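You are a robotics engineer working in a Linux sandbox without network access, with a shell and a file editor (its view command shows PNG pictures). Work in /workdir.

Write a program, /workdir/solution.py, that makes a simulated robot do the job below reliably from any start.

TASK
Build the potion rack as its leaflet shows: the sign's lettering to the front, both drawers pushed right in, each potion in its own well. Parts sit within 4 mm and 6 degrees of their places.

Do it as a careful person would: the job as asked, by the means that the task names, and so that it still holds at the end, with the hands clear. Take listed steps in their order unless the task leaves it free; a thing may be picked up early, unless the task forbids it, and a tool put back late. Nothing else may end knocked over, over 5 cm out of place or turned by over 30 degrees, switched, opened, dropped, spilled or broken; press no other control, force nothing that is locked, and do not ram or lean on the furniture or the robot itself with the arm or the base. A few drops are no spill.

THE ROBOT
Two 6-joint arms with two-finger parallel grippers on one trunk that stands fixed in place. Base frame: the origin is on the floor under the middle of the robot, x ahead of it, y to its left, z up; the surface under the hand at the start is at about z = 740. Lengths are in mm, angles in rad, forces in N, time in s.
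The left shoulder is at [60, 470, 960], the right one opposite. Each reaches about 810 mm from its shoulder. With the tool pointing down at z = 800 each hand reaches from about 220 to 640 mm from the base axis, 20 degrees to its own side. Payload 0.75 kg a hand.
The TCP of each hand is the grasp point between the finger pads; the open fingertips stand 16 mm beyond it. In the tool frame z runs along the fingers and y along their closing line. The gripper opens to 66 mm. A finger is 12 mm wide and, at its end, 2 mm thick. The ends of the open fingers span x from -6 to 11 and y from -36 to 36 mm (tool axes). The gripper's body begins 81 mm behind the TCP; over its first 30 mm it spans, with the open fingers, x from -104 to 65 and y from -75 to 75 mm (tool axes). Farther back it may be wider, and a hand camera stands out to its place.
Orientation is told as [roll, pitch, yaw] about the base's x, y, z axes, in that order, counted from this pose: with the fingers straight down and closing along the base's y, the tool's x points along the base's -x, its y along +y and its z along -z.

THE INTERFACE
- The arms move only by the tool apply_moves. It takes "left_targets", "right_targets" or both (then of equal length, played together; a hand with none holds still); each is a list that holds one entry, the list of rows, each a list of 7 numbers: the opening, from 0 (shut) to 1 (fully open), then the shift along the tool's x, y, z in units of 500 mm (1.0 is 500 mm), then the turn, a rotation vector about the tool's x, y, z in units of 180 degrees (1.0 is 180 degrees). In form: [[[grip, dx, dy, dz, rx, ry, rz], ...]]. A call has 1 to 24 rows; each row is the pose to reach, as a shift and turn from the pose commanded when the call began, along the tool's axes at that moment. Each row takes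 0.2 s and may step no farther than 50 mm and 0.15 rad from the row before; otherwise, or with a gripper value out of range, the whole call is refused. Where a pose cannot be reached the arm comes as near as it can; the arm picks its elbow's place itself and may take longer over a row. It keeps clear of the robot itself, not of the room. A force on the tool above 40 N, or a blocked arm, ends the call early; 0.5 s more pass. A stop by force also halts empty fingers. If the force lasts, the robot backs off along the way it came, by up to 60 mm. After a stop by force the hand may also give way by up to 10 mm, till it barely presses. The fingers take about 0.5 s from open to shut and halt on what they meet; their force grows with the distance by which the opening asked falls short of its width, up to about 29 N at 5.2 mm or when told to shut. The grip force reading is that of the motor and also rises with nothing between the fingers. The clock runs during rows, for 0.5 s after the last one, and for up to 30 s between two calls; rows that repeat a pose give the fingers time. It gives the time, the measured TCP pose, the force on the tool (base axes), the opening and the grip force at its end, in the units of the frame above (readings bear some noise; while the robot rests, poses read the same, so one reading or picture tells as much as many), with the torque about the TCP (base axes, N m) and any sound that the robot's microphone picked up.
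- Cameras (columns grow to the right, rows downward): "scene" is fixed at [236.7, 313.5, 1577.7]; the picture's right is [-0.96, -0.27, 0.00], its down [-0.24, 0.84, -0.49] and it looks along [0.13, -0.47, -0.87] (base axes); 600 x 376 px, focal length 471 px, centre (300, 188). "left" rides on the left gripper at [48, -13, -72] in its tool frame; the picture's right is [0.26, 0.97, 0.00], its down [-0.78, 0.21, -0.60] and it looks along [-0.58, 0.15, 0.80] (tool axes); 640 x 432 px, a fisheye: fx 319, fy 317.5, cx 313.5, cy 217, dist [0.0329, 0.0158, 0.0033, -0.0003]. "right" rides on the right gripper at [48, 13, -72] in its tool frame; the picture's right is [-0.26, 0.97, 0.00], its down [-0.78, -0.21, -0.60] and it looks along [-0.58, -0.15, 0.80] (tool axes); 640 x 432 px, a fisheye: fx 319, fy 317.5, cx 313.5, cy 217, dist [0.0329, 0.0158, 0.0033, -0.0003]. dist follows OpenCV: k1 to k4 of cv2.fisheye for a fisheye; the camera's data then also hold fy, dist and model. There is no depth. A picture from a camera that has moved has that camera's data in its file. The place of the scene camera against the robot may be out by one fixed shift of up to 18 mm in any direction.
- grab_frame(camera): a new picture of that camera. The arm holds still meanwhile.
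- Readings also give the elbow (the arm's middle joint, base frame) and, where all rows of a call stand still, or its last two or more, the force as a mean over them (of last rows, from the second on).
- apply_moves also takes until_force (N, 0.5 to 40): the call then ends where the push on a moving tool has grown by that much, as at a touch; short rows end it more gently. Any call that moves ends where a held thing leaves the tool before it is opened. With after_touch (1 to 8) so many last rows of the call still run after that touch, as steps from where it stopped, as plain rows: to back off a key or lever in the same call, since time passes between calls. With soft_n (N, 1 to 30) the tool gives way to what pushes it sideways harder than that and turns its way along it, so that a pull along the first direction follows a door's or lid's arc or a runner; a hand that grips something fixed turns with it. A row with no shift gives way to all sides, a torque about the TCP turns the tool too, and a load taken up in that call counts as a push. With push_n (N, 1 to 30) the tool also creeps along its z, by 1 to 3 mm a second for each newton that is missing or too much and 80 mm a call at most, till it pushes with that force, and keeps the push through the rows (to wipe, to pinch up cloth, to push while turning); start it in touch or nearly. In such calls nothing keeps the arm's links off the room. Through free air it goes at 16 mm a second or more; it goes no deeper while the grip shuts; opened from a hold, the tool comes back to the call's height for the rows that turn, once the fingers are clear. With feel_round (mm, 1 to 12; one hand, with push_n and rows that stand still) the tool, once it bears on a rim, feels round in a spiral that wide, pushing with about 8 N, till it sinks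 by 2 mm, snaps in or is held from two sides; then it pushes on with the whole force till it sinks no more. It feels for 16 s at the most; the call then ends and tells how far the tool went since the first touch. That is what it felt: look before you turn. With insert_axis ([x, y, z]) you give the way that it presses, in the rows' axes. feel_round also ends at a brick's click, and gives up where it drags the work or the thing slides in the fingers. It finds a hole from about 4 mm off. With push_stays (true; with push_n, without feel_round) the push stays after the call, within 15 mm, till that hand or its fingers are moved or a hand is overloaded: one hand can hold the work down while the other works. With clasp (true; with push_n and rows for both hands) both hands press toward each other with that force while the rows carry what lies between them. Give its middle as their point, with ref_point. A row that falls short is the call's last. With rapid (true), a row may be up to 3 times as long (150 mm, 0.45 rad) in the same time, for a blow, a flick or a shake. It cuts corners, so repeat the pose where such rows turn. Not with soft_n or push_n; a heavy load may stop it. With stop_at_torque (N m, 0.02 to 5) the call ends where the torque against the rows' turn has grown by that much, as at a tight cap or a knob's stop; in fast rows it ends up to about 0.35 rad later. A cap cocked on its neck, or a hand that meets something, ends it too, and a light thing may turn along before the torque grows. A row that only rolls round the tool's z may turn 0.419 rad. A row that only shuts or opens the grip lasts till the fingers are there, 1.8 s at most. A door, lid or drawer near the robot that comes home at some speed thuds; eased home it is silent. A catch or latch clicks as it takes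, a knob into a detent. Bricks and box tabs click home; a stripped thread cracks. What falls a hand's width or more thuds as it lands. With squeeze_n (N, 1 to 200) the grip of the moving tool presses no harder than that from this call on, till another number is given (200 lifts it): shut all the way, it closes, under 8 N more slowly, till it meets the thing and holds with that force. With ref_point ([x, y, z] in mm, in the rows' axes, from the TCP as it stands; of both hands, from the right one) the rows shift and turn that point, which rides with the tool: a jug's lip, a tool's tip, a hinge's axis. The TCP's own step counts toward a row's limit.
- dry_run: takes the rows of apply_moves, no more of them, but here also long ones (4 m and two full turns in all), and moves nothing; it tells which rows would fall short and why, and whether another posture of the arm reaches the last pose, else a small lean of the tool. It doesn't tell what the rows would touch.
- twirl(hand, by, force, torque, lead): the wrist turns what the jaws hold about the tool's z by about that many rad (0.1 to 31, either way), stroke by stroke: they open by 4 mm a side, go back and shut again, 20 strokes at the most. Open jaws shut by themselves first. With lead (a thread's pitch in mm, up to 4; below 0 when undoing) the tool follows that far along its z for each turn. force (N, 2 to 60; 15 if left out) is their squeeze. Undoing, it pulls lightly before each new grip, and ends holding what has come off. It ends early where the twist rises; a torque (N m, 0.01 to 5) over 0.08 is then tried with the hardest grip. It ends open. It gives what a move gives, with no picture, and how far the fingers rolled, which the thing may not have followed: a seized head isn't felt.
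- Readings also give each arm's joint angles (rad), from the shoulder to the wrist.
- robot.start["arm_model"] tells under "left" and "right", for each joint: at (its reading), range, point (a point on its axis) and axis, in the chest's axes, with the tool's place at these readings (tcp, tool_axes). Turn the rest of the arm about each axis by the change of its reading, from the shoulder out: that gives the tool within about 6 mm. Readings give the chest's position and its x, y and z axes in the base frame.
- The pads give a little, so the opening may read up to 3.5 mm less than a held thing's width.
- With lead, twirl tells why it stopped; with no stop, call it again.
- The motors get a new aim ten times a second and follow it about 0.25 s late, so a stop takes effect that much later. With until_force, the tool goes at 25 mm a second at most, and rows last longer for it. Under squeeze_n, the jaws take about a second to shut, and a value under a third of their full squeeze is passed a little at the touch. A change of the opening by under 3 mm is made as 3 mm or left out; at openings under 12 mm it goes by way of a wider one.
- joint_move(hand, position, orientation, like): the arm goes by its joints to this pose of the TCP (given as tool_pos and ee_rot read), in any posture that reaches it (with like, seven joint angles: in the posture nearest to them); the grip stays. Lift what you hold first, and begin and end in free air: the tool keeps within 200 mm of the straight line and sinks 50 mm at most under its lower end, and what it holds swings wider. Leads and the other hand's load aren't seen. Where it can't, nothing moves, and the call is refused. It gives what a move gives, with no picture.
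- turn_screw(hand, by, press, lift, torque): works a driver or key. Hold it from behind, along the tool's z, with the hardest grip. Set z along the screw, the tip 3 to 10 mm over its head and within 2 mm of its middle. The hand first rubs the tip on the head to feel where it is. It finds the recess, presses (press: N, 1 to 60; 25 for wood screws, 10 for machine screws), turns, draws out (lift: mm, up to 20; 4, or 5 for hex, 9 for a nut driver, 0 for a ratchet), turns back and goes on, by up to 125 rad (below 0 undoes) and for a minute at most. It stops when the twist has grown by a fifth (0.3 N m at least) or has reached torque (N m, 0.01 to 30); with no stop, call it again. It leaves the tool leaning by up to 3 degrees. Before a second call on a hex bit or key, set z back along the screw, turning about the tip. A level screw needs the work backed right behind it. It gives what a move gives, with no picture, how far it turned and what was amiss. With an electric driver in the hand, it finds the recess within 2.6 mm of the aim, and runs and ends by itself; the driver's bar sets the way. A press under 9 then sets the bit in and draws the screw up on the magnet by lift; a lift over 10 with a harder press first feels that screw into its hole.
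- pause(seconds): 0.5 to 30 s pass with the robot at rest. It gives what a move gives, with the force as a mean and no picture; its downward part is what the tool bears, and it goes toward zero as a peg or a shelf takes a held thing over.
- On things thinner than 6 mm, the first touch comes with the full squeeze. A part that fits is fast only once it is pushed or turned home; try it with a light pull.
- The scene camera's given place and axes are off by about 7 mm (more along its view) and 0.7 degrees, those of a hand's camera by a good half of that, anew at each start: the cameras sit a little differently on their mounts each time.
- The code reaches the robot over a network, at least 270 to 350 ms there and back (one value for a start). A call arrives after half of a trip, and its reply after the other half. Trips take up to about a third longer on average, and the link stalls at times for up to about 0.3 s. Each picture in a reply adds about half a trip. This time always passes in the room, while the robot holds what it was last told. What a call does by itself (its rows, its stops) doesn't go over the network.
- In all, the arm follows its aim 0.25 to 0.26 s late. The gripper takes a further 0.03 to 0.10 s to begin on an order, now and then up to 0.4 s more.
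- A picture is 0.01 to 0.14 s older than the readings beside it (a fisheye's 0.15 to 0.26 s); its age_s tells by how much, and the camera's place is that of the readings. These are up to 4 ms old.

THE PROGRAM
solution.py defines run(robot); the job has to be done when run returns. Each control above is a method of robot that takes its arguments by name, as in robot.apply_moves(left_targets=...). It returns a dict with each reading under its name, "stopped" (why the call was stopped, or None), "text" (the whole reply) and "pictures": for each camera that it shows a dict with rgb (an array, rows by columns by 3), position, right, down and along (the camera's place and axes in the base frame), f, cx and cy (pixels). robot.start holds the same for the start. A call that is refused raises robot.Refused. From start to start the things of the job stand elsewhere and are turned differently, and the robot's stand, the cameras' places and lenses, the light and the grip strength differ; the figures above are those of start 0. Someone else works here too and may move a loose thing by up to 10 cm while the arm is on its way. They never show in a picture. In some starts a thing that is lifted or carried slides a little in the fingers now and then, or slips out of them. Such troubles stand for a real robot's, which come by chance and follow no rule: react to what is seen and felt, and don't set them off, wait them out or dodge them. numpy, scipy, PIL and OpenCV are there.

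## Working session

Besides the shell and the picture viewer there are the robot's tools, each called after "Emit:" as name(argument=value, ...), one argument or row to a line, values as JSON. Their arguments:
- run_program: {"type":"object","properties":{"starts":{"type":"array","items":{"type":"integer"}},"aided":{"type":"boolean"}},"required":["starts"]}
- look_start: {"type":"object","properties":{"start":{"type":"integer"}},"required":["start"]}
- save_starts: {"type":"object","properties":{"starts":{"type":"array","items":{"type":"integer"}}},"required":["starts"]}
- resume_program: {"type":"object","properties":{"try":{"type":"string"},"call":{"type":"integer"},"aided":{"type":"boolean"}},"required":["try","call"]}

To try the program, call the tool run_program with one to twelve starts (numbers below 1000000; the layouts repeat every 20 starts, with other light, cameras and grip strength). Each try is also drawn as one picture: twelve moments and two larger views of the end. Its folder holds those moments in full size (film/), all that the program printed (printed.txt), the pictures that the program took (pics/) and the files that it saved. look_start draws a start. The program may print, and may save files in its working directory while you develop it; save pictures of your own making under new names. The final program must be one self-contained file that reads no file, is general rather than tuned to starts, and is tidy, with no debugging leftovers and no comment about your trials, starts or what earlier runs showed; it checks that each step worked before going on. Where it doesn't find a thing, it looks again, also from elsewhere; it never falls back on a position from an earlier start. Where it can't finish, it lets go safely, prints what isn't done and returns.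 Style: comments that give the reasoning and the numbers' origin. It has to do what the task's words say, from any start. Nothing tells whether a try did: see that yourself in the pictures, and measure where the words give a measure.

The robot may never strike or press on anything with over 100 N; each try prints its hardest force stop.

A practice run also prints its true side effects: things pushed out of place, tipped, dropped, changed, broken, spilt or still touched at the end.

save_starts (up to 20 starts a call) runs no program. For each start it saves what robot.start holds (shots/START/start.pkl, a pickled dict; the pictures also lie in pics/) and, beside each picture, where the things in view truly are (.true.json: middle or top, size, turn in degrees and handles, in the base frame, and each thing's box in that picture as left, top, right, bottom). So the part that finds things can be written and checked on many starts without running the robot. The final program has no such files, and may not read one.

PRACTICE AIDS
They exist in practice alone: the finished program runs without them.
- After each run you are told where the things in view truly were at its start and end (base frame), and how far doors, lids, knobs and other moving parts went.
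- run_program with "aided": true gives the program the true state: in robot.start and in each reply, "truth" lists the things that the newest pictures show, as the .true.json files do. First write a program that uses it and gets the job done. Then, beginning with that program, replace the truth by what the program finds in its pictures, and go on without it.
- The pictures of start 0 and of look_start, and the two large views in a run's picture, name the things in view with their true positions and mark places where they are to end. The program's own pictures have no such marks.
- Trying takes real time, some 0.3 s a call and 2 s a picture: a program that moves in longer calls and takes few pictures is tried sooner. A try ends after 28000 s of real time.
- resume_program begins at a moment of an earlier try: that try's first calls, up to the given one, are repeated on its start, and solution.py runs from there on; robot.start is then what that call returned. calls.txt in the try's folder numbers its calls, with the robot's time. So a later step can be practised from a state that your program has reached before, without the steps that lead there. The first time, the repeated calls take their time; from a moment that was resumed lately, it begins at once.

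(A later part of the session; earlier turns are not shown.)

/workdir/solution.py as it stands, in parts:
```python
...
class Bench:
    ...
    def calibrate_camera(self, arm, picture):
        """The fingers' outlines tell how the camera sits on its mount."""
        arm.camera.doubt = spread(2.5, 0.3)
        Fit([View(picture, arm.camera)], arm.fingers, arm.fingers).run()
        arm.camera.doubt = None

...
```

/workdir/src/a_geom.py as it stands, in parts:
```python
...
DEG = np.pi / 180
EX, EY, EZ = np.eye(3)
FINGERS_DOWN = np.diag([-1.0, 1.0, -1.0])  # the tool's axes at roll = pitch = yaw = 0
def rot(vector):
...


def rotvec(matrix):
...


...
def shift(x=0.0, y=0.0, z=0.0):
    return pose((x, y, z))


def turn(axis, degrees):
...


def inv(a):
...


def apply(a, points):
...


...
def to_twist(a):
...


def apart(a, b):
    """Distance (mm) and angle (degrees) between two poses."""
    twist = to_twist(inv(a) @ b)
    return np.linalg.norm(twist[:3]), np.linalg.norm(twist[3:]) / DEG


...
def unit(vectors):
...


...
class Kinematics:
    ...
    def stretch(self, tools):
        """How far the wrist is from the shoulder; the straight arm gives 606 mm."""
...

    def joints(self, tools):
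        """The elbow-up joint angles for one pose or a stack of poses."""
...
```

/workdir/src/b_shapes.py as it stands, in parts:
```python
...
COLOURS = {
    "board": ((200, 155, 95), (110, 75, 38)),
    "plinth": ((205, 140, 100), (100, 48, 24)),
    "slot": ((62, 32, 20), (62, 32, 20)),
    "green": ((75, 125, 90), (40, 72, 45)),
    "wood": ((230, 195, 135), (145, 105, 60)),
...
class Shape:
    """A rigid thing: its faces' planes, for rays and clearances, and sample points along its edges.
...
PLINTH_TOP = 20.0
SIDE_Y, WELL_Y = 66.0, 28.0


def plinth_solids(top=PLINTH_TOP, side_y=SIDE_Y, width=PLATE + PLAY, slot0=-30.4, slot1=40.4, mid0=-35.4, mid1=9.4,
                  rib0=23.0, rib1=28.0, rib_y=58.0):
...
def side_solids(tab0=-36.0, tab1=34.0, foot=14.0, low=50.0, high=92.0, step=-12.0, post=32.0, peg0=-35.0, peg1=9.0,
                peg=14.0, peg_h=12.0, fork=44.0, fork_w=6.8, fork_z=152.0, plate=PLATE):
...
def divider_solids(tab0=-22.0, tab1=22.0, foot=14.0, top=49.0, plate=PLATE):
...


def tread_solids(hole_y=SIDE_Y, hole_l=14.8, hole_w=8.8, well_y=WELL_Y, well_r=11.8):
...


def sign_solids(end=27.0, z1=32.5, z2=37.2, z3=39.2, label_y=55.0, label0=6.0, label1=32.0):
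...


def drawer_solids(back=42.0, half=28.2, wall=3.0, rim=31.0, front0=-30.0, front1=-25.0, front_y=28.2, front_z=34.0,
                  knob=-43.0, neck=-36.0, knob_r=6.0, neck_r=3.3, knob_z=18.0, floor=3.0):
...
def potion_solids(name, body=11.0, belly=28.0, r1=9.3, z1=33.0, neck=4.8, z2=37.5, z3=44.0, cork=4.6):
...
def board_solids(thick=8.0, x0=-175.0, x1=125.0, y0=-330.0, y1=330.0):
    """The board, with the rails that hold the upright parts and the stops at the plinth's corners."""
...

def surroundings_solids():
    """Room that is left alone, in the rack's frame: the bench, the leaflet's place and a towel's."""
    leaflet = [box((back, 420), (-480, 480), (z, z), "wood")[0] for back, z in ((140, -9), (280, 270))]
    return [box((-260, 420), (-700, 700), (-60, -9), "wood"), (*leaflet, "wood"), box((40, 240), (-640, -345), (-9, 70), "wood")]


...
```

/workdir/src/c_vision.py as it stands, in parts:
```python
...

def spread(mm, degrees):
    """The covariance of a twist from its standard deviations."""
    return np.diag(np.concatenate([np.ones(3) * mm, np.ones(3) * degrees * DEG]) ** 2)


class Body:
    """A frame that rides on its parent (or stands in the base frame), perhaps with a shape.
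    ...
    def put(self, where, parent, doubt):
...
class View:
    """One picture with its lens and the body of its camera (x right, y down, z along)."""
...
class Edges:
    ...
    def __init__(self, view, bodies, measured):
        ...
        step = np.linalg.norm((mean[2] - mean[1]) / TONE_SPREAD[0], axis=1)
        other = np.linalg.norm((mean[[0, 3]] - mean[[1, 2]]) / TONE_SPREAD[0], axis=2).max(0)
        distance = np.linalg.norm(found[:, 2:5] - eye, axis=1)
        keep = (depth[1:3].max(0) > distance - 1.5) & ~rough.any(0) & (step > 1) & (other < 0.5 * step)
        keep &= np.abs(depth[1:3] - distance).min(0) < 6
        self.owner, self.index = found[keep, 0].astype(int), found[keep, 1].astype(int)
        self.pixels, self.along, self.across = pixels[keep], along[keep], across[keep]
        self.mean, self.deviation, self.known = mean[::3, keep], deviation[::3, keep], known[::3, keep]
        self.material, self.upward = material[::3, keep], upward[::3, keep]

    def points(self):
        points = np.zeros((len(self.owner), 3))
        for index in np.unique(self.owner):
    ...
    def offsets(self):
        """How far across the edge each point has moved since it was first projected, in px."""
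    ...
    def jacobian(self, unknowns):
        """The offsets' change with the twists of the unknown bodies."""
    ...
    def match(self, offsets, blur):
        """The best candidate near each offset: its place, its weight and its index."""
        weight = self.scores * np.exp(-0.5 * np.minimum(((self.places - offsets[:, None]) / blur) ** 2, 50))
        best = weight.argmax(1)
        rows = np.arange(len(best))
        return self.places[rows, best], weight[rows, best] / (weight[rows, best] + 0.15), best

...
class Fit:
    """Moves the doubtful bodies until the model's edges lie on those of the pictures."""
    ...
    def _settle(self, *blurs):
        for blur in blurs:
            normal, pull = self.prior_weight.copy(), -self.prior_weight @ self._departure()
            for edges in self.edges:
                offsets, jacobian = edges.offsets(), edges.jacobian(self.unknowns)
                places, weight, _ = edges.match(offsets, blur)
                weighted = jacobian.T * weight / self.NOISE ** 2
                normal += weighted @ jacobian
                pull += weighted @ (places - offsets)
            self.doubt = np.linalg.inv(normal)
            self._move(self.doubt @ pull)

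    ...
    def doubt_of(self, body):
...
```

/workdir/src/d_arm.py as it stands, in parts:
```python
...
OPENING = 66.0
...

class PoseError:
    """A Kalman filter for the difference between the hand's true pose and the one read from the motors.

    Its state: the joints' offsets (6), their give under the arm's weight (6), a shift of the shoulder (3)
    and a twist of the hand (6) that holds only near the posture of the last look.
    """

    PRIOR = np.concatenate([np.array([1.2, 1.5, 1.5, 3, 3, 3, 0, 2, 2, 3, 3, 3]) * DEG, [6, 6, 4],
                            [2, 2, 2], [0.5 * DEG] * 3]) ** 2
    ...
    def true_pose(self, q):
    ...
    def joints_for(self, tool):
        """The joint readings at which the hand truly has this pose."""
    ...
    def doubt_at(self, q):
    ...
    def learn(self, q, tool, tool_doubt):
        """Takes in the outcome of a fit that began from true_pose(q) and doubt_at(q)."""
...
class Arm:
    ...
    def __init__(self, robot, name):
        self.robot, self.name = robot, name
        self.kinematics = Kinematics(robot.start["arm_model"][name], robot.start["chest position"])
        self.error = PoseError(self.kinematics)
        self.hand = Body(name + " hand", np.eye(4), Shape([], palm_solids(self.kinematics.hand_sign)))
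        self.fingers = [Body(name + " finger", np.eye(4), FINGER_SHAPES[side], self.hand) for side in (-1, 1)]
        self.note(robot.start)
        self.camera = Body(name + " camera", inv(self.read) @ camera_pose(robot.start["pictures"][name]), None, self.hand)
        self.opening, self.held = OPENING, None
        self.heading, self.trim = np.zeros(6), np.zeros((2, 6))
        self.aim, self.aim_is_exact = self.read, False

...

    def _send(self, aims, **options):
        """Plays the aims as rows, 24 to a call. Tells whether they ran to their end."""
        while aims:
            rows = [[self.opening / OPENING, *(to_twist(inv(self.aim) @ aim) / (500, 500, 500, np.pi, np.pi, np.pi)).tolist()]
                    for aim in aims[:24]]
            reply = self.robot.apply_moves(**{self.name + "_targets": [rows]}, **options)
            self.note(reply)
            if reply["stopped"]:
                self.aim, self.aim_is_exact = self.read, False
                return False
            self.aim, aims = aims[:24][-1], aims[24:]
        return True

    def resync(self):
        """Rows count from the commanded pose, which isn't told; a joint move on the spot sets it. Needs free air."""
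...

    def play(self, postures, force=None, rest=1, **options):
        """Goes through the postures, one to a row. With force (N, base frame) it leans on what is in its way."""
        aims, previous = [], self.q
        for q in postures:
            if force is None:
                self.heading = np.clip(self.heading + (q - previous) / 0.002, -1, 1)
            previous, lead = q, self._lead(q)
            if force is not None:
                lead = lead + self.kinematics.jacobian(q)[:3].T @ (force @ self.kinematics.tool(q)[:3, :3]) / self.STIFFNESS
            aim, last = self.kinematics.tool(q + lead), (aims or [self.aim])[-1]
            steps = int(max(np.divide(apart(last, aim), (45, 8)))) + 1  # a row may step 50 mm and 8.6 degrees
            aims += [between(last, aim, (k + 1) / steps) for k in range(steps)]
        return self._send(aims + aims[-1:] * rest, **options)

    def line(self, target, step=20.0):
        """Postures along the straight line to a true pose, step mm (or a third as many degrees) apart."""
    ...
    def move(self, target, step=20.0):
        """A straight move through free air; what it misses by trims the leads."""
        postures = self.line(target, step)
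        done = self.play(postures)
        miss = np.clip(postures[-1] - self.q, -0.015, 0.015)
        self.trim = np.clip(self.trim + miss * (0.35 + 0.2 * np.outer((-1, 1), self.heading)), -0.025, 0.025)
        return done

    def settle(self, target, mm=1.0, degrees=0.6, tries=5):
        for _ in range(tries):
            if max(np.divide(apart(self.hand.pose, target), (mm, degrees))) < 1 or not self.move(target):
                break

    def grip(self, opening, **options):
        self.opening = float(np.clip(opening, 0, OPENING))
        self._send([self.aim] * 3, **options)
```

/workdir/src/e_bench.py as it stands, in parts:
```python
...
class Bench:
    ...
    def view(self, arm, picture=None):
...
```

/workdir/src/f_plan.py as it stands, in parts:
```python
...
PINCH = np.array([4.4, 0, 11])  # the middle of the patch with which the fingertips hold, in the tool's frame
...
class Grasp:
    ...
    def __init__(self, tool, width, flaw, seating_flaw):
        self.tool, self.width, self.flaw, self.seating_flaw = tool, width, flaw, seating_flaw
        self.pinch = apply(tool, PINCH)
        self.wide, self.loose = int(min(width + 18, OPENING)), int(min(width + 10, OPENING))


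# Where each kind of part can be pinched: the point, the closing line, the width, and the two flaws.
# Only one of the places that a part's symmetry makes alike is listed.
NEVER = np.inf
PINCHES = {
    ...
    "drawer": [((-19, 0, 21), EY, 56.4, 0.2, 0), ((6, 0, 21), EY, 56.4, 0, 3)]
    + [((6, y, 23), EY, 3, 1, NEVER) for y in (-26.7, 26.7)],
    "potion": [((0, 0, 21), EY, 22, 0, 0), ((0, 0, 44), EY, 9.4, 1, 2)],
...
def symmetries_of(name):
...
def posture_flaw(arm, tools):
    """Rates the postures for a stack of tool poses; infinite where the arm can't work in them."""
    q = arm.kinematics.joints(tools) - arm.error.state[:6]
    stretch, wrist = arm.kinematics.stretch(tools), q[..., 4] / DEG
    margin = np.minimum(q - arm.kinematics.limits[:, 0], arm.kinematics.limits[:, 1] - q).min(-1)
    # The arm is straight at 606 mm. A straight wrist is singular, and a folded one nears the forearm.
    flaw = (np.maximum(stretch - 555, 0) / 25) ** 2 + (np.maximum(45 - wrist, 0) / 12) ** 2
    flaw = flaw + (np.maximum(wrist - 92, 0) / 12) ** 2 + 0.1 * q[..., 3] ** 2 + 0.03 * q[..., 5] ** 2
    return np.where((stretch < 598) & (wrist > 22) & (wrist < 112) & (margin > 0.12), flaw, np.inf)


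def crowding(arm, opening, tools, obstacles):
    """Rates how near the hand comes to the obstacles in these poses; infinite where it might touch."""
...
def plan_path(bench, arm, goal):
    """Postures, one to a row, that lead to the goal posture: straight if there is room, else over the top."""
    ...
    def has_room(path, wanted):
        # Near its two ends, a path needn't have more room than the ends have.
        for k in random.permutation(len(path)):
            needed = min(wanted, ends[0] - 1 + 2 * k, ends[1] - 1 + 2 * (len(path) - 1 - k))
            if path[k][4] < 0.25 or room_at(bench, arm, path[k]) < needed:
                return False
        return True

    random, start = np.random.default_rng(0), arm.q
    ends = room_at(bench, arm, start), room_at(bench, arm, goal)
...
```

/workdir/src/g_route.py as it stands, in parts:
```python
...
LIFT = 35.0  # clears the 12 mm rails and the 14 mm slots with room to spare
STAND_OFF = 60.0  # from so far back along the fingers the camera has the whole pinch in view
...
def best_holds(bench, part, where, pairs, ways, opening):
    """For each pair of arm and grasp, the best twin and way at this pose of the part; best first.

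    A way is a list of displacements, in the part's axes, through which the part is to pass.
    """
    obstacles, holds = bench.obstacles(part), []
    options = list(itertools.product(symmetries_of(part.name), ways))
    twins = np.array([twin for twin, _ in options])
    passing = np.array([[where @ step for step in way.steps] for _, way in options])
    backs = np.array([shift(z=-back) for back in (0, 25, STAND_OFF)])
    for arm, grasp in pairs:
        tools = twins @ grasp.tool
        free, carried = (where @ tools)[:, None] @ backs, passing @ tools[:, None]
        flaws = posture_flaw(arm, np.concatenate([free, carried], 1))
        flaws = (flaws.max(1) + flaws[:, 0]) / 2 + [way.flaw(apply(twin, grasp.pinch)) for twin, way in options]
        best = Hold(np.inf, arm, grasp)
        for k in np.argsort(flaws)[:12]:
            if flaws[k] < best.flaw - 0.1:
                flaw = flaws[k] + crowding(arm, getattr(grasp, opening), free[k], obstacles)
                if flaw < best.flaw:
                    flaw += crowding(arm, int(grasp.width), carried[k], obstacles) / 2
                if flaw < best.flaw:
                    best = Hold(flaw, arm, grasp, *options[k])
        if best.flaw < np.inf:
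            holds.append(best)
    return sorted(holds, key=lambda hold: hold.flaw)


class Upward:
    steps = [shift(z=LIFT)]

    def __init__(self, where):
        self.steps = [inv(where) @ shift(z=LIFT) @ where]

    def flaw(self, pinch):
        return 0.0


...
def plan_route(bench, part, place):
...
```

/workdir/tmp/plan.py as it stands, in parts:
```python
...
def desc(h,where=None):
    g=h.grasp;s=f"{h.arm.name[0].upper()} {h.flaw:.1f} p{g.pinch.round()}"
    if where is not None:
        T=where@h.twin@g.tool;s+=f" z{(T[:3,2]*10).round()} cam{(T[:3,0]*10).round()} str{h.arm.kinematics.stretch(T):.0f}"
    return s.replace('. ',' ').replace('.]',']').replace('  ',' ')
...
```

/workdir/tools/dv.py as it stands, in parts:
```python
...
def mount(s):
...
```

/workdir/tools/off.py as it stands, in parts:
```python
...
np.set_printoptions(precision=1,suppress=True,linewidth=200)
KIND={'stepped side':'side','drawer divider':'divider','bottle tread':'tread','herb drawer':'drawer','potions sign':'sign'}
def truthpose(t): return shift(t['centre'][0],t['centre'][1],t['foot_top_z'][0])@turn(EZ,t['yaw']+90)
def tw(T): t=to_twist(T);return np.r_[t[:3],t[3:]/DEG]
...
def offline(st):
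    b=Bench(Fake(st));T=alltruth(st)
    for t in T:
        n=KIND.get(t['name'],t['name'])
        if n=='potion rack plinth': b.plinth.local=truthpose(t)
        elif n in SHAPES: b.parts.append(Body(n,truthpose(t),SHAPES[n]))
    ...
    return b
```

```bash
cd /workdir
python3 - <<'E'
p='/workdir/src/c_vision.py';t=open(p).read()
t=t.replace('''def spread(mm, degrees):
    """The covariance of a twist from its standard deviations."""
    return np.diag(np.concatenate([np.ones(3) * mm, np.ones(3) * degrees * DEG]) ** 2)
''','''def spread(mm, degrees, frame=np.eye(4)):
    """The covariance of a twist from its standard deviations along and about the axes of a frame."""
    axes = frame[:3, :3]
    effect = np.block([[axes, np.cross(frame[:3, 3], axes.T).T], [0 * axes, axes]])
    effect = effect * np.concatenate([np.ones(3) * mm, np.ones(3) * degrees * DEG])
    return effect @ effect.T
''')
t=t.replace('''        self.material, self.upward = material[::3, keep], upward[::3, keep]
''','''        self.material, self.upward = material[::3, keep], upward[::3, keep]
        # The shapes are good to about 0.25 mm, which is more than a pixel for what is near the lens.
        self.slack = np.hypot(1, 0.25 * view.focal[0] / distance[keep])
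''')
t=t.replace("((self.places - offsets[:, None]) / blur) ** 2, 50))","((self.places - offsets[:, None]) / blur) ** 2, 50))")
t=t.replace('''        weight = self.scores * np.exp(-0.5''','''        blur = np.maximum(blur, 0.75 * self.slack)[:, None]
        weight = self.scores * np.exp(-0.5''')
t=t.replace("weighted = jacobian.T * weight / self.NOISE ** 2","weighted = jacobian.T * weight / (self.NOISE * edges.slack) ** 2")
open(p,'w').write(t)

p='/workdir/src/f_plan.py';t=open(p).read()
t=t.replace('''    q = arm.kinematics.joints(tools) - arm.error.state[:6]
''','''    tools = shift(*-arm.error.state[12:15]) @ tools
    q = arm.kinematics.joints(tools) - arm.error.state[:6]
''')
t=t.replace('''    + [((6, y, 23), EY, 3, 1, NEVER) for y in (-26.7, 26.7)],''','''    + [((-27.5, y, 27), EX, 5, 0.5, 0.5) for y in (-15, 15)] + [((6, y, 23), EY, 3, 1, NEVER) for y in (-26.7, 26.7)],''')
open(p,'w').write(t)

p='/workdir/src/g_route.py';t=open(p).read()
t=t.replace('''    A way is a list of displacements, in the part's axes, through which the part is to pass.
''','''    A way's steps are displacements, in the part's axes: the hand carries the part through them, and it
    comes or goes with open fingers at the last one.
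''')
t=t.replace("free, carried = (where @ tools)[:, None] @ backs, passing @ tools[:, None]","carried = passing @ tools[:, None]\n        free = carried[:, -1:] @ backs")
t=t.replace("flaws = posture_flaw(arm, np.concatenate([free, carried], 1))","flaws = posture_flaw(arm, np.concatenate([free, carried[:, :-1]], 1))")
t=t.replace("crowding(arm, int(grasp.width), carried[k], obstacles)","crowding(arm, int(grasp.width), carried[k, :-1], obstacles)")
t=t.replace('''    steps = [shift(z=LIFT)]

''','').replace("self.steps = [inv(where) @ shift(z=LIFT) @ where]","self.steps = [inv(where) @ shift(z=LIFT) @ where, np.eye(4)]")
open(p,'w').write(t)
E
cat > src/h_places.py <<'E'
from g_route import *

# ----------------------------------------------------------------------------
# The places in the rack and the ways into them
# ----------------------------------------------------------------------------


class Way:
    """How a part is felt into an opening with 0.4 mm of play a side, by a hand that is steady to 1 mm.

    The part comes in tilted and a little aside, so that one corner is sure to dip into the opening. Dragged
    under a light push, that corner meets the opening's wall just as the rest of the part is free to drop in.
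    A displacement is the pivot's shift from its place (mm) and the part's turn (degrees, a rotation vector).
    entry is the displacement at the first touch, and end the one at which the fingers let go. Each sweep
    is a direction, the shift to be reached along it, and the depth that ends it sooner.
    """

    def __init__(self, pivot, entry, sweeps, end=(0, 0, 0, 0, 0, 0), inward=-EZ, bias=0.0):
        self.pivot, self.entry, self.end = (np.array(vector, float) for vector in (pivot, entry, end))
        self.sweeps, self.inward, self.bias = sweeps, inward, bias
        self.steps = [self.displaced(displacement) for displacement in (self.before(20), self.entry, self.end)]

    def before(self, mm):
        return self.entry - np.concatenate([self.inward * mm, np.zeros(3)])

    def displaced(self, displacement):
        return pose(self.pivot + displacement[:3], rot(displacement[3:] * DEG)) @ shift(*-self.pivot)

    def displacement(self, displaced):
        return np.concatenate([apply(displaced, self.pivot) - self.pivot, rotvec(displaced[:3, :3]) / DEG])

    def flaw(self, arm, pinch):
        """Pressing on a corner twists the part in the fingers the more, the farther off to the side they hold it.
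        A drag toward the arm's shoulder turns that joint's friction round, and the light push gets heavy."""
        outward = unit(np.array([1.0, -arm.kinematics.hand_sign * LEFT_SIGN, 0]))
        return (np.linalg.norm(np.cross(pinch - self.pivot, self.inward)) / 60) ** 2 - 0.2 * self.sweeps[0][0] @ outward


def plate_ways(front, back):
    """One end of the tab dips into the slot, is drawn across it, and then along it to the slot's end."""
    return [Way((x, 0, 0), (-3.5 * end, -1.8 * side, 14, -3 * side, 7 * end, 0), [(side * EY, 3, 3), (end * EX, 0.5, 11)])
            for x, end in ((front, -1), (back, 1)) for side in (-1, 1)]


def tread_ways(height):
    """The front edge is low. The sides lean by 3.3 degrees in their slots before the holes slide on the pegs."""
    return [Way((0, 0, 0), (-2, -1.3 * side, 12.6, 0, -7, 0), [(side * EY, 1.5 + height / 17, 4), (EX, 1.5, 4)],
                (0, 0, 1.2, 0, -2.5, 0)) for side in (-1, 1)]


def sign_ways():
    """It is drawn forward: the rack would tip over backward under a drag at this height."""
    return [Way((-3, 0, 0), (2.2, 0, 11.3, 0, -10, 0), [(-EX, 2.5, 3)])]


def drawer_ways(side):
    """The outer back corner leads. 35 mm short of home the drawer stands firmly, and the fingers are still outside."""
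    return [Way((42, 28.2 * side, 0), (-67, -2.2 * side, 2, 0, 0, -4 * side), [(side * EY, 2.5, 4)], (-35, 0, 0.5, 0, 0, 0), EX)]


def potion_ways():
    return [Way(11 * toward, (*(-2.2 * toward[:2]), 7, *(7 * np.cross(EZ, toward))), [(toward, 2.5, 4)])
            for toward in (EX, EY, -EX, -EY)]


class Place:
    """Where a part belongs, in the plinth's frame, and the places of the parts that it sits on."""

    def __init__(self, plinth, title, at, ways, supports=()):
        self.plinth, self.title, self.local, self.ways, self.supports = plinth, title, shift(*at), ways, supports
        self.name = title if "potion" in title else title.split()[-1]
        self.part = None

    @property
    def pose(self):
        """The place follows the parts under it within their play."""
        plinth, strays = self.plinth.pose, []
        for support in self.supports:
            if support.part:
                shape = support.part.shape
                nearest = np.clip((inv(support.local) @ self.local)[:3, 3], shape.low, shape.high)
                strays.append(apply(inv(plinth) @ support.part.pose, nearest) - apply(support.local, nearest))
        return plinth @ shift(*np.mean(strays or [np.zeros(3)], axis=0)) @ self.local


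def leaflet_steps(plinth):
    """The leaflet's steps 2 to 9 (the plinth of step 1 lies ready); left and right are as seen from the front."""
    def both(title, x, y, z, ways, supports=()):
        return [Place(plinth, name, (x, y * side, z), ways(side), supports) for name, side in zip(title, (1, -1))]

    sides = both(("left side", "right side"), 6, SIDE_Y, 6, lambda side: plate_ways(-36, 34))
    lower = Place(plinth, "lower tread", (-29, 0, 56), tread_ways(48), sides)
    upper = Place(plinth, "upper tread", (15, 0, 98), tread_ways(90), sides)
    return [sides,
            [Place(plinth, "divider", (-13, 0, 6), plate_ways(-22, 22))],
            [lower],
            [upper],
            [Place(plinth, "sign", (50, 0, 158), sign_ways(), sides)],
            both(("left drawer", "right drawer"), -19, 33, PLINTH_TOP, drawer_ways),
            both(("blue potion", "green potion"), 15, WELL_Y, 98 + WELL_FLOOR, lambda side: potion_ways(), [upper]),
            both(("red potion", "yellow potion"), -29, WELL_Y, 56 + WELL_FLOOR, lambda side: potion_ways(), [lower])]
E
./py -c "
import pickle,numpy as np
s=pickle.load(open('shots/7/start.pkl','rb'))
for n in ('left','right'): print(n,s['arm_model'][n]['axis'][0],s['arm_model'][n]['range'],s['arm_model'][n]['point'][1])
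print(s.keys())
"; cat runs/009_start7/calls.txt | head -20
```

```text
left [0.0, 0.0, -1.0] [[-3.05433, 3.05433], [-1.81514, 1.22173], [0.0, 0.0], [0.03491, 3.10669], [-3.05433, 3.05433], [-1.8326, 2.19911], [-3.05433, 3.05433]] [60.0, 470.0, 0.0]
right [0.0, 0.0, 1.0] [[-3.05433, 3.05433], [-1.81514, 1.22173], [0.0, 0.0], [0.03491, 3.10669], [-3.05433, 3.05433], [-1.8326, 2.19911], [-3.05433, 3.05433]] [60.0, -470.0, 0.0]
dict_keys(['stopped', 'text', 'time_s', 'left_tool_pos', 'left_ee_rot', 'left_wrist_force', 'left_moment', 'left_width', 'left_finger_force', 'left_joint angles', 'left_elbow', 'right_tool_pos', 'right_ee_rot', 'right_wrist_force', 'right_moment', 'right_width', 'right_finger_force', 'right_joint angles', 'right_elbow', 'chest position', 'chest axes', 'pictures', 'arm_model'])
1 1.9 s joint_move
2 2.9 s joint_move
3 6.7 s apply_moves
4 11.3 s apply_moves
5 13.3 s apply_moves
6 13.6 s grab_frame
7 15.3 s apply_moves
8 15.7 s grab_frame
9 18.0 s apply_moves
10 19.2 s apply_moves
11 20.4 s apply_moves
12 20.7 s grab_frame
13 22.6 s apply_moves
14 24.8 s apply_moves
15 25.1 s grab_frame
16 27.3 s apply_moves
17 33.0 s apply_moves
18 38.5 s apply_moves
19 39.5 s apply_moves
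20 41.4 s apply_moves
```

```bash
cd /workdir && python3 - <<'E'
p='/workdir/src/h_places.py';t=open(p).read()
t=t.replace("outward = unit(np.array([1.0, -arm.kinematics.hand_sign * LEFT_SIGN, 0]))","outward = unit(EX + arm.kinematics.hand_sign * EY)")
t=t.replace(", inward=-EZ, bias=0.0):",", inward=-EZ):").replace("self.sweeps, self.inward, self.bias = sweeps, inward, bias","self.sweeps, self.inward = sweeps, inward")
open(p,'w').write(t)
p='/workdir/src/b_shapes.py';t=open(p).read()
t=t.replace("SIDE_Y, WELL_Y = 66.0, 28.0\n","SIDE_Y, WELL_Y = 66.0, 28.0\nWELL_FLOOR = 5.0  # the wood left under a well\n")
open(p,'w').write(t)
p='/workdir/src/g_route.py';t=open(p).read()
t=t.replace("way.flaw(apply(twin, grasp.pinch))","way.flaw(arm, apply(twin, grasp.pinch))").replace("def flaw(self, pinch):","def flaw(self, arm, pinch):")
open(p,'w').write(t)
p='/workdir/src/d_arm.py';t=open(p).read()
t=t.replace('''class PoseError:''','''class Mishap(Exception):
    """A step didn't go as planned. The job then takes stock and tries again."""


class PoseError:''')
t=t.replace('''"""Plays the aims as rows, 24 to a call. Tells whether they ran to their end."""''','''"""Plays the aims as rows, 24 to a call."""''')
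t=t.replace('''                return False
            self.aim, aims = aims[:24][-1], aims[24:]
        return True
''','''                raise Mishap(f"the {self.name} arm was stopped: {reply['stopped']}")
            self.aim, aims = aims[:24][-1], aims[24:]
''')
t=t.replace("        return self._send(aims + aims[-1:] * rest, **options)","        self._send(aims + aims[-1:] * rest)").replace("rest=1, **options):","rest=1):")
t=t.replace("        done = self.play(postures)\n","        self.play(postures)\n").replace("        return done\n","")
t=t.replace('''            if max(np.divide(apart(self.hand.pose, target), (mm, degrees))) < 1 or not self.move(target):
                break
''','''            if max(np.divide(apart(self.hand.pose, target), (mm, degrees))) < 1:
                break
            self.move(target)
''')
t=t.replace('''    def grip(self, opening, **options):
        self.opening = float(np.clip(opening, 0, OPENING))
        self._send([self.aim] * 3, **options)''','''    def give(self, direction):
        """How far the fingertips yield to a push along a direction, in mm/N."""
        levers = self.kinematics.jacobian(self.q)[:3].T @ (direction @ self.read[:3, :3])
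        return (levers ** 2 / self.STIFFNESS).sum()

    def grip(self, opening):
        self.opening = opening
        self._send([self.aim] * 3)''')
t=t.replace("def _send(self, aims, **options):","def _send(self, aims):").replace("[rows]}, **options)","[rows]})")
t=t.replace("self.opening, self.held = OPENING, None","self.opening, self.held, self.grasp = OPENING, None, None")
open(p,'w').write(t)
E
cat > src/e_bench.py <<'E'
from d_arm import *

# ----------------------------------------------------------------------------
# What stands on the bench, and looking at it
# ----------------------------------------------------------------------------

SHAPES = {"side": Shape(side_solids()), "divider": Shape(divider_solids()), "tread": Shape(tread_solids()),
          "sign": Shape(sign_solids()), "drawer": Shape(drawer_solids()), "plinth": Shape(plinth_solids()),
          "board": Shape(*board_solids()), "surroundings": Shape([], surroundings_solids()),
          **{name: Shape(potion_solids(name), spacing=2.5) for name in COLOURS if "potion" in name}}


class Part(Body):
    """A part of the kit. drift is how far it may stray between two looks, as a covariance."""

    def __init__(self, name):
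        super().__init__(name, np.eye(4), SHAPES[name])
        self.kind, self.drift, self.place = name.split()[-1], None, None

    def lay(self, where, mm, degrees):
        """It lies on something level, so its height and tilt are known best."""
        level = inv(where) @ shift(*apply(where, self.shape.middle))
        self.put(where, None, spread((mm, mm, mm / 3), (degrees / 3, degrees / 3, degrees), level))
        self.drift = spread((0.25, 0.25, 0.05), (0.1, 0.1, 0.25), level)

    def attach(self, hand, tool, pinch):
        """Between flat pads it can slide and turn, but hardly tilt."""
        self.local, self.parent = inv(tool), hand
        self.doubt = spread((2, 0.5, 2), (1.5, 3, 1.5), tool @ shift(*pinch))
        self.drift = spread((1, 0.2, 1), (0.6, 2, 0.6), tool @ shift(*pinch))


class Bench:
    def __init__(self, robot):
        self.robot = robot
        self.arms = [Arm(robot, "left"), Arm(robot, "right")]
        self.casts = {}
        # The plinth is the anchor: all other poses, the hands' too, are measured against it.
        self.plinth = Body("plinth", np.eye(4), SHAPES["plinth"])
        self.board = Body("board", np.eye(4), SHAPES["board"], self.plinth)
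        self.surroundings = Body("surroundings", np.eye(4), SHAPES["surroundings"], self.plinth)
        self.parts = []

    def other(self, arm):
        return self.arms[1 - self.arms.index(arm)]

    def obstacles(self, but=None):
        return [body for body in [*self.things, self.surroundings] if body is not but]

    @property
    def things(self):
        return [self.board, self.plinth, *self.parts]

    @property
    def bodies(self):
        return self.things + [body for arm in self.arms for body in arm.bodies]

    def calibrate_camera(self, arm, picture):
        """The fingers' outlines tell how the camera sits on its mount."""
        arm.camera.doubt = spread(2.5, 0.3)
        Fit([View(picture, arm.camera)], arm.fingers, arm.fingers).run()
        arm.camera.doubt = None

    def view(self, arm, picture=None):
        if picture is None:
            picture = self.robot.grab_frame(camera=arm.name)["pictures"][arm.name]
        return View(picture, arm.camera, self.casts.get(arm, np.zeros(3)))

    def fit(self, arm, view):
        """Fits the hand, the board (loose by 1 mm against the plinth) and all parts to a picture of that hand."""
        self.board.local, self.board.doubt = np.eye(4), spread((0.7, 0.7, 0), (0, 0, 0.3))
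        arm.hand.local, arm.hand.doubt = arm.error.true_pose(arm.q), arm.error.doubt_at(arm.q)
        fit = Fit([view], self.bodies, self.things).run()
        arm.hand.doubt = None
        return fit

    def keep(self, arm, fit):
        arm.error.learn(arm.q, arm.hand.local, fit.doubt_of(arm.hand))
        self.casts[arm] = fit.views[0].cast
        for part in self.parts:
            part.doubt = fit.doubt_of(part) + part.drift

    def look(self, arm, part=None):
        """Takes a picture and learns from it. Tells whether it shows the part about where it was expected."""
        view = self.view(arm)
        fit = self.fit(arm, view)
        if part and not fit.confirms(part):
            before, doubt = fit.priors[fit.unknowns.index(part)], part.doubt
            part.local, part.doubt = before, 16 * part.drift + spread(3, 3, shift(*part.shape.middle))
            if Fit([view], self.bodies, [part]).run().confirms(part):
                part.doubt = 4 * part.drift + spread(1, 1)
                fit = self.fit(arm, view)
            else:
                part.local, part.doubt = before, doubt
                return False
        self.keep(arm, fit)
        return True
E
cat >> src/c_vision.py <<'E'

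    def confirms(self, body):
        """A part in place has two thirds of its edge points or more; chance gives a quarter."""
        count, share = self.support(body)
        return count >= 12 and share > 0.5
E
cat > src/j_act.py <<'E'
from h_places import *

# ----------------------------------------------------------------------------
# Taking a part, passing it on and setting it down
# ----------------------------------------------------------------------------


def travel(bench, arm, tool):
    """Brings the hand to a true pose along a path that clears everything."""
    path = plan_path(bench, arm, arm.error.joints_for(tool))
    if path is None:
        raise Mishap(f"no free path for the {arm.name} arm")
    arm.play(path)


def park(bench, arm):
    """High and off to its own side, out of the other arm's way and of the scene camera's view."""
    parked = pose(arm.kinematics.shoulder + (250, -20 * arm.kinematics.hand_sign, 60), FINGERS_DOWN)
    if apart(arm.hand.pose, parked)[0] > 60:
        travel(bench, arm, parked)


def sight(bench, arm, part):
    if not bench.look(arm, part):
        raise Mishap(f"the {part.name} isn't where it was")


def close_on(bench, part, hold):
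    """Comes at the part along the fingers, checking its place twice on the way, and shuts them on it."""
    arm, grasp = hold.arm, hold.grasp

    def tool(back):
        return part.pose @ hold.twin @ grasp.tool @ shift(z=-back)

    arm.opening = grasp.wide
    planned = tool(0)
    travel(bench, arm, tool(STAND_OFF))
    for back in 24, 0:
        sight(bench, arm, part)
        if max(np.divide(apart(planned, tool(0)), (8, 8))) > 1 and part.parent is None:
            raise Mishap(f"the {part.name} has moved, so its grasp has to be planned anew")
        arm.move(tool(back), 12)
    arm.settle(tool(0), 1.5, 1.0, 3)
    arm.grip(0)
    if not grasp.fits(arm.width):
        arm.grip(grasp.wide)
        raise Mishap(f"the fingers missed the {part.name}")


def hold_fast(part, hold):
    arm = hold.arm
    arm.held, arm.grasp = part, hold.grasp
    part.attach(arm.hand, hold.grasp.tool, PINCH)
    if part.place:
        part.place.part = part.place = None


def let_go(arm):
    """Opens the fingers a little and draws them back the way they came."""
    part, where = arm.held, arm.held.pose
    arm.held = None
    if part.parent is arm.hand:
        part.lay(where, 1.5, 2)
    arm.grip(arm.grasp.loose)
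    arm.move(arm.hand.pose @ shift(z=-STAND_OFF), 10)


def pick_up(bench, part, hold):
    arm = hold.arm
    park(bench, bench.other(arm))
    close_on(bench, part, hold)
    hold_fast(part, hold)
    arm.move(shift(z=LIFT) @ arm.hand.pose, 8)
    sight(bench, arm, part)


def hand_over(bench, part, giver, taker, meeting):
    travel(bench, giver, meeting @ inv(part.local))
    sight(bench, giver, part)
    part.doubt = part.doubt + spread(3, 1, shift(*part.shape.middle))  # the two hands' errors differ by about so much
    close_on(bench, part, taker)
    hold_fast(part, taker)
    let_go(giver)
    sight(bench, taker.arm, part)
    park(bench, giver)


def put_down(bench, arm, spot):
    part = arm.held
    travel(bench, arm, shift(z=LIFT) @ spot @ inv(part.local))
    sight(bench, arm, part)
    arm.move(shift(z=6) @ spot @ inv(part.local), 10)
    postures = arm.line(spot @ inv(part.local), 2)
    arm.play(postures)
    arm.play(postures[-1:], force=-2 * EZ)
    let_go(arm)
    part.lay(shift(z=spot[2, 3] - part.pose[2, 3]) @ part.pose, 2, 3)
    sight(bench, arm, part)
E
cat > src/k_seat.py <<'E'
from j_act import *

# ----------------------------------------------------------------------------
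# Feeling a part into its place
# ----------------------------------------------------------------------------


class Seating:
    """One attempt along one way. command is the displacement that the arm is told, which a touch keeps it from."""

    PUSH = 2.5  # N: enough to stay in touch, too little to twist a part in the fingers
    DRAG = 7.0  # N: above the friction of that push, under what shifts the board

    def __init__(self, bench, arm, place, way):
        self.bench, self.arm, self.part, self.place, self.way = bench, arm, arm.held, place, way
        self.command = way.entry.copy()

    def tool(self, displacement):
        return self.place.pose @ self.way.displaced(displacement) @ inv(self.part.local)

    @property
    def displacement(self):
        return self.way.displacement(inv(self.place.pose) @ self.part.pose)

    def depth(self, displacement):
        return (displacement - self.way.entry)[:3] @ self.way.inward

    def lean(self, command, push=PUSH, rows=2):
        commands = np.linspace(self.command, command, rows + 1)[1:]
        self.arm.play([self.arm.error.joints_for(self.tool(step)) for step in commands], force=push * self.way.inward)
        self.command = command

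    def land(self):
        for mm in 20, 6:
            self.arm.move(self.tool(self.way.before(mm)), 10)
            sight(self.bench, self.arm, self.part)
        self.arm.settle(self.tool(self.way.before(5)), 0.9, 0.4, 3)
        self.arm.play(self.arm.line(self.tool(self.way.entry), 2))
        self.lean(self.way.entry)

    def sweep(self, direction, goal, deep_enough):
        """Drags the part until it is there, has dropped in or is blocked, and then eases off to a light lean."""
        inward, most = self.way.inward, 2 + self.DRAG * self.arm.give(direction)
        while True:
            now = self.displacement
            lead = (self.command - now)[:3] @ direction
            step = inward * max(self.depth(now) - self.depth(self.command), 0)
            if self.depth(now) > deep_enough or now[:3] @ direction > goal or lead > most:
                self.command = self.command + np.concatenate([step - direction * max(lead - most / 3, 0), np.zeros(3)])
                return
            self.lean(self.command + np.concatenate([step + direction * np.clip(most / 4, 1, 2), np.zeros(3)]))

    def press_home(self):
        """Straightens the part while it still leans on the walls, then pushes, and rocks it if it binds."""
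        way = self.way
        halfway = way.inward * (self.depth(way.end) - self.depth(self.command)) / 3
        self.lean(np.concatenate([self.command[:3] + halfway, way.end[3:]]), rows=5)
        self.lean(way.end, rows=5)
        for push in 4, 6, 9, None:
            sight(self.bench, self.arm, self.part)
            if self.depth(way.end) - self.depth(self.displacement) < 1.5:
                return True
            if push:
                for across in np.delete(np.eye(3), np.abs(way.inward).argmax(), axis=0):
                    for sign in 1, -1, 0:
                        self.lean(way.end + sign * np.concatenate([2 * across, 1.5 * across]), push)
        return False

    def back_out(self):
        now = self.displacement
        self.arm.move(self.tool(now - np.concatenate([self.way.inward * (self.depth(now) + 18), np.zeros(3)])), 6)

    def run(self):
        self.land()
        for sweep in self.way.sweeps:
            self.sweep(*sweep)
        sight(self.bench, self.arm, self.part)
        if self.depth(self.displacement) > 2.2 and self.press_home():
            self.lean(self.displacement, 1)
            return True
        self.back_out()
        return False


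def seat(bench, part, hold, place):
    """Fits the held part in and lets go. The retries take turns among the ways that need the same posture."""
    arm = hold.arm
    part.relabel(hold.twin)
    ways = [hold.way] + [way for way in place.ways if way is not hold.way and np.array_equal(way.pivot, hold.way.pivot)]
    travel(bench, arm, Seating(bench, arm, place, hold.way).tool(hold.way.before(20)))
    for way in itertools.islice(itertools.cycle(ways), 4):
        if Seating(bench, arm, place, way).run():
            let_go(arm)
            sight(bench, arm, part)
            return
    raise Mishap(f"the {place.title} didn't go in")


def push_drawer(bench, drawer, place):
    """Pushes a drawer that stands in its bay right in, with the shut fingertips on its knob."""
    knob, options = apply(place.pose, (-43, 0, 18)), []
    way_left = max((inv(drawer.pose) @ place.pose)[0, 3], 0)
    for arm, tilt, yaw, flip in itertools.product(bench.arms, (30, 45, 60), (-50, -25, 0, 25, 50), (0, 180)):
        tool = shift(*knob) @ turn(EZ, yaw) @ turn(EY, -tilt) @ pose(axes=FINGERS_DOWN) @ turn(EZ, flip)
        corner = np.array([4.4 + 5 * np.sign(tool[0, 0]), 0, 16])  # the one of the fingertips' corners that leads
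        tools = np.array([shift(-back) @ tool @ shift(*-corner) for back in (0, way_left / 2, way_left + 15)])
        flaw = posture_flaw(arm, tools).max() + abs(yaw) / 50 + apart(arm.hand.pose, tool)[0] / 200
        if flaw < np.inf:
            options.append((flaw + crowding(arm, 0, tools, bench.obstacles(drawer)), arm, tools[0]))
    flaw, arm, tool = min(options, key=lambda option: option[0], default=(np.inf, None, None))
    if flaw == np.inf:
        raise Mishap(f"no hand can reach the {place.title}'s knob")
    in_drawer = inv(place.pose) @ tool
    park(bench, bench.other(arm))
    arm.opening = 0
    travel(bench, arm, drawer.pose @ shift(-15) @ in_drawer)
    sight(bench, arm, drawer)
    arm.settle(drawer.pose @ shift(-4) @ in_drawer)
    postures = arm.line(tool, 3)
    arm.play(postures)
    arm.play(postures[-1:] * 2, force=5 * place.pose[:3, 0])
    drawer.lay(place.pose, 3, 1)
    arm.move(shift(-25) @ tool, 10)
    arm.grip(30)
    sight(bench, arm, drawer)
E
python3 - <<'E'
p='/workdir/src/e_bench.py';t=open(p).read()
t=t.replace('''    def attach(self''','''    def relabel(self, twin):
        """Takes one of its symmetries as its frame; a grasp at twin @ tool is then at tool."""
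        self.local = self.local @ twin
        effect = twist_map(inv(twin))
        self.doubt, self.drift = effect @ self.doubt @ effect.T, effect @ self.drift @ effect.T

    def attach(self''')
open(p,'w').write(t)
p='/workdir/src/c_vision.py';t=open(p).read()
t=t.replace('''    axes = frame[:3, :3]
    effect = np.block([[axes, np.cross(frame[:3, 3], axes.T).T], [0 * axes, axes]])
    effect = effect * np''','''    effect = twist_map(frame) * np''')
open(p,'w').write(t)
p='/workdir/src/a_geom.py';t=open(p).read()
t=t.replace('''def apart(a, b):''','''def twist_map(frame):
    """Turns a small twist in a frame's axes into the same motion in the axes in which the frame is given."""
    axes = frame[:3, :3]
    return np.block([[axes, np.cross(frame[:3, 3], axes.T).T], [0 * axes, axes]])


def apart(a, b):''')
open(p,'w').write(t)
p='/workdir/src/k_seat.py';t=open(p).read()
t=t.replace("part.relabel(hold.twin)","part.relabel(inv(hold.twin))")
open(p,'w').write(t)
p='/workdir/src/f_plan.py';t=open(p).read()
t=t.replace('''int(min(width + 10, OPENING))
''','''int(min(width + 10, OPENING))

    def fits(self, width):
        """The pads give, so the opening reads up to 3.5 mm less than the part's width."""
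        return max(self.width - 4, 0.6) < width < self.width + 2.5
''')
open(p,'w').write(t)
E
cat > src/l_job.py <<'E'
from k_seat import *

# ----------------------------------------------------------------------------
# The job
# ----------------------------------------------------------------------------


def sits(part, place):
    """Well inside the task's 4 mm and 6 degrees, which leaves room for the pictures' error."""
    relative = inv(place.plinth.pose @ place.local) @ part.pose
    off = np.linalg.norm(apply(relative, part.shape.middle) - part.shape.middle)
    turned = min(apart(twin, relative)[1] for twin in symmetries_of(part.name))
    if part.kind == "potion":
        turned = np.arccos(min(relative[2, 2], 1)) / DEG
    return off < 2.8 and turned < 4.5


def fetch_and_fit(bench, part, place, route):
    """Follows the route, planning on after each change of hold, until the part is seated."""
    for _ in range(4):
        arm = route.first.arm
        if arm.held is not part:
            pick_up(bench, part, route.first)
        if route.seat:
            seat(bench, part, route.seat, place)
            if part.kind == "drawer":
                push_drawer(bench, part, place)
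            return
        if route.taker:
            hand_over(bench, part, arm, route.taker, route.meeting)
        else:
            put_down(bench, arm, route.spot)
        route = plan_route(bench, part, place)
        if route is None:
            break
    raise Mishap(f"no way to bring the {part.name} to its place")


def build_one(bench, places):
    """Fills whichever of a step's open places is easiest to fill."""
    options = [(plan_route(bench, part, place), part, place) for place in places if not place.part
               for part in bench.parts if part.name == place.name and not part.place]
    options = [option for option in options if option[0]]
    if not options:
        raise Mishap(f"no way to bring a {places[0].name} to its place")
    route, part, place = min(options, key=lambda option: option[0].flaw)
    fetch_and_fit(bench, part, place, route)
    if not sits(part, place):
        raise Mishap(f"the {place.title} doesn't sit right")
    place.part, part.place = part, place
E
cat > exp/dev.py <<'E'
import pickle, time, traceback
np.set_printoptions(precision=1,suppress=True,linewidth=200)
def P(x,y,z,r=0,p=0,w=0): return shift(x,y,z)@turn(EZ,w)@turn(EY,p)@turn(EX,r)@pose(axes=FINGERS_DOWN)
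def tw(T): t=to_twist(T);return np.r_[t[:3],t[3:]/DEG]
def overlay(view,edges,scale=1.5):
    im=cv2.resize(np.clip(view.rgb[...,::-1],0,255).astype('u1'),None,fx=scale,fy=scale,interpolation=cv2.INTER_CUBIC)
    if edges is not None and len(edges.owner):
        off=edges.offsets();pl,w,_=edges.match(off,0.8)
        for p,ww in zip(edges.pixels+off[:,None]*edges.across,w):
            cv2.circle(im,tuple(((p+.5)*scale*16-8).astype(int)),16,(255,255,0) if ww>0.45 else (255,0,255),-1,cv2.LINE_AA,4)
    return im[::-1,::-1].copy() if view.bend is not None else im
DEV=dict(n=0,calls=0,truth=None,fit=None)
KIND={'stepped side':'side','drawer divider':'divider','bottle tread':'tread','herb drawer':'drawer','potions sign':'sign'}
def truthpose(t): return shift(t['centre'][0],t['centre'][1],t['foot_top_z'][0])@turn(EZ,t['yaw']+90)
class Spy:
    def __init__(s,robot): s.robot=robot;s.start=robot.start;s.Refused=robot.Refused
    def __getattr__(s,name):
        def call(**k):
            try: r=getattr(s.robot,name)(**k)
            except s.Refused as e: print('   REFUSED',name,e);raise
            DEV['calls']+=1;DEV['reply']=r
            if r.get('truth'): DEV['truth']=r['truth']
            if r.get('stopped'): print('   STOPPED',DEV['calls'],r['stopped'])
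            return r
        return call
def after(cls,name,fn):
    old=getattr(cls,name)
    def new(self,*a,**k):
        r=old(self,*a,**k);fn(self,r,*a,**k);return r
    setattr(cls,name,new)
def announce(name,fn):
    old=globals()[name]
    def new(*a,**k):
        print(f'[{DEV["calls"]}] {name}',fn(*a,**k));return old(*a,**k)
    globals()[name]=new
def _note(self,r,reply):
    q=np.delete(reply[self.name+'_joint angles'],2)
    if np.abs(q-self.q).max()>0.05: print('   POSTURE DIFFERS',q.tolist(),self.q.round(3).tolist())
after(Arm,'note',_note)
after(Fit,'run',lambda self,r:DEV.update(fit=self))
_view=Bench.view
def _viewed(self,arm,picture=None):
    DEV['before']=arm.hand.pose.copy();return _view(self,arm,picture)
Bench.view=_viewed
def _look(self,ok,arm,part=None):
    DEV['n']+=1;f=DEV['fit']
    for e in f.edges: cv2.imwrite(f'fit{DEV["calls"]:04d}.jpg',overlay(e.view,e))
    s=f'   look{DEV["calls"]} {arm.name[0]} ok={ok} rack={f.support(self.plinth,self.board)[0]},{f.support(self.plinth,self.board)[1]:.2f} hand{tw(inv(DEV["before"])@arm.hand.pose)}'
    if part:
        s+=f' {part.name}={f.support(part)[0]},{f.support(part)[1]:.2f}'
        if part.parent is arm.hand: s+=f' w={arm.width}'
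        s+=f' at{tw(inv(self.plinth.pose)@part.pose)}'
        T=[t for t in DEV['truth'] or [] if KIND.get(t['name'],t['name'])==part.name]
        if T:
            c=apply(part.pose,part.shape.middle);t=min(T,key=lambda t:np.linalg.norm(t['centre']-c));s+=f' err{c-t["centre"]}'
    weak=[f'{p.name}:{f.support(p)[0]},{f.support(p)[1]:.2f}' for p in self.parts if p is not part and f.support(p)[0]>15 and f.support(p)[1]<0.5]
    print(s,*weak)
after(Bench,'look',_look)
after(Seating,'lean',lambda self,r,*a,**k:print(f'      lean{DEV["calls"]} cmd{self.command} now{self.displacement} F{self.arm.force} depth {self.depth(self.displacement):.1f}'))
after(Seating,'run',lambda self,r:print('    seating ->',r,self.displacement))
_sweep=Seating.sweep
def sweep(self,*a): print('    sweep',a,self.displacement);return _sweep(self,*a)
Seating.sweep=sweep
def desc(h,where=None):
    g=h.grasp;s=f"{h.arm.name[0].upper()} {h.flaw:.1f} p{g.pinch.round()}"
    if where is not None:
        T=where@h.twin@g.tool;s+=f" z{(T[:3,2]*10).round()} cam{(T[:3,0]*10).round()} str{h.arm.kinematics.stretch(T):.0f}"
    return s.replace('. ',' ').replace('.]',']').replace('  ',' ')
announce('pick_up',lambda b,p,h:f'{p.name} {desc(h,p.pose)}')
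announce('seat',lambda b,p,h,pl:f'{pl.title} {desc(h,pl.pose)} pivot{h.way.pivot} entry{h.way.entry}')
announce('hand_over',lambda b,p,g,t,m:f'{p.name} {m[:3,3]} {desc(t,m)}')
announce('put_down',lambda b,a,s:tw(s))
announce('push_drawer',lambda b,d,pl:pl.title)
def from_truth(robot):
    b=Bench(robot)
    for t in robot.start['truth']:
        n=KIND.get(t['name'],t['name'])
        if n=='potion rack plinth': b.plinth.local=truthpose(t)
        elif n in SHAPES:
            p=Part(n);p.lay(truthpose(t),.7,.7);b.parts.append(p)
    if not any(p.name=='divider' for p in b.parts):
        p=Part('divider');p.lay(b.plinth.pose@shift(60,148,0),.7,.7);b.parts.append(p)
    for a in b.arms:
        b.calibrate_camera(a,robot.start['pictures'][a.name])
        f=b.fit(a,b.view(a,robot.start['pictures'][a.name]));b.keep(a,f);print(a.name,f.support(*b.things),tw(inv(a.read)@a.hand.pose))
    for a in b.arms: a.resync()
    return b
E
cat > exp/all1.py <<'E'
def run(robot):
    t0=time.time();robot=Spy(robot);b=from_truth(robot)
    try:
        for places in leaflet_steps(b.plinth):
            for _ in places: build_one(b,places)
    except Mishap as e: print('MISHAP',e)
    print('real',time.time()-t0)
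E
./py tools/build.py dev all1
```

```text
1781 lines
```

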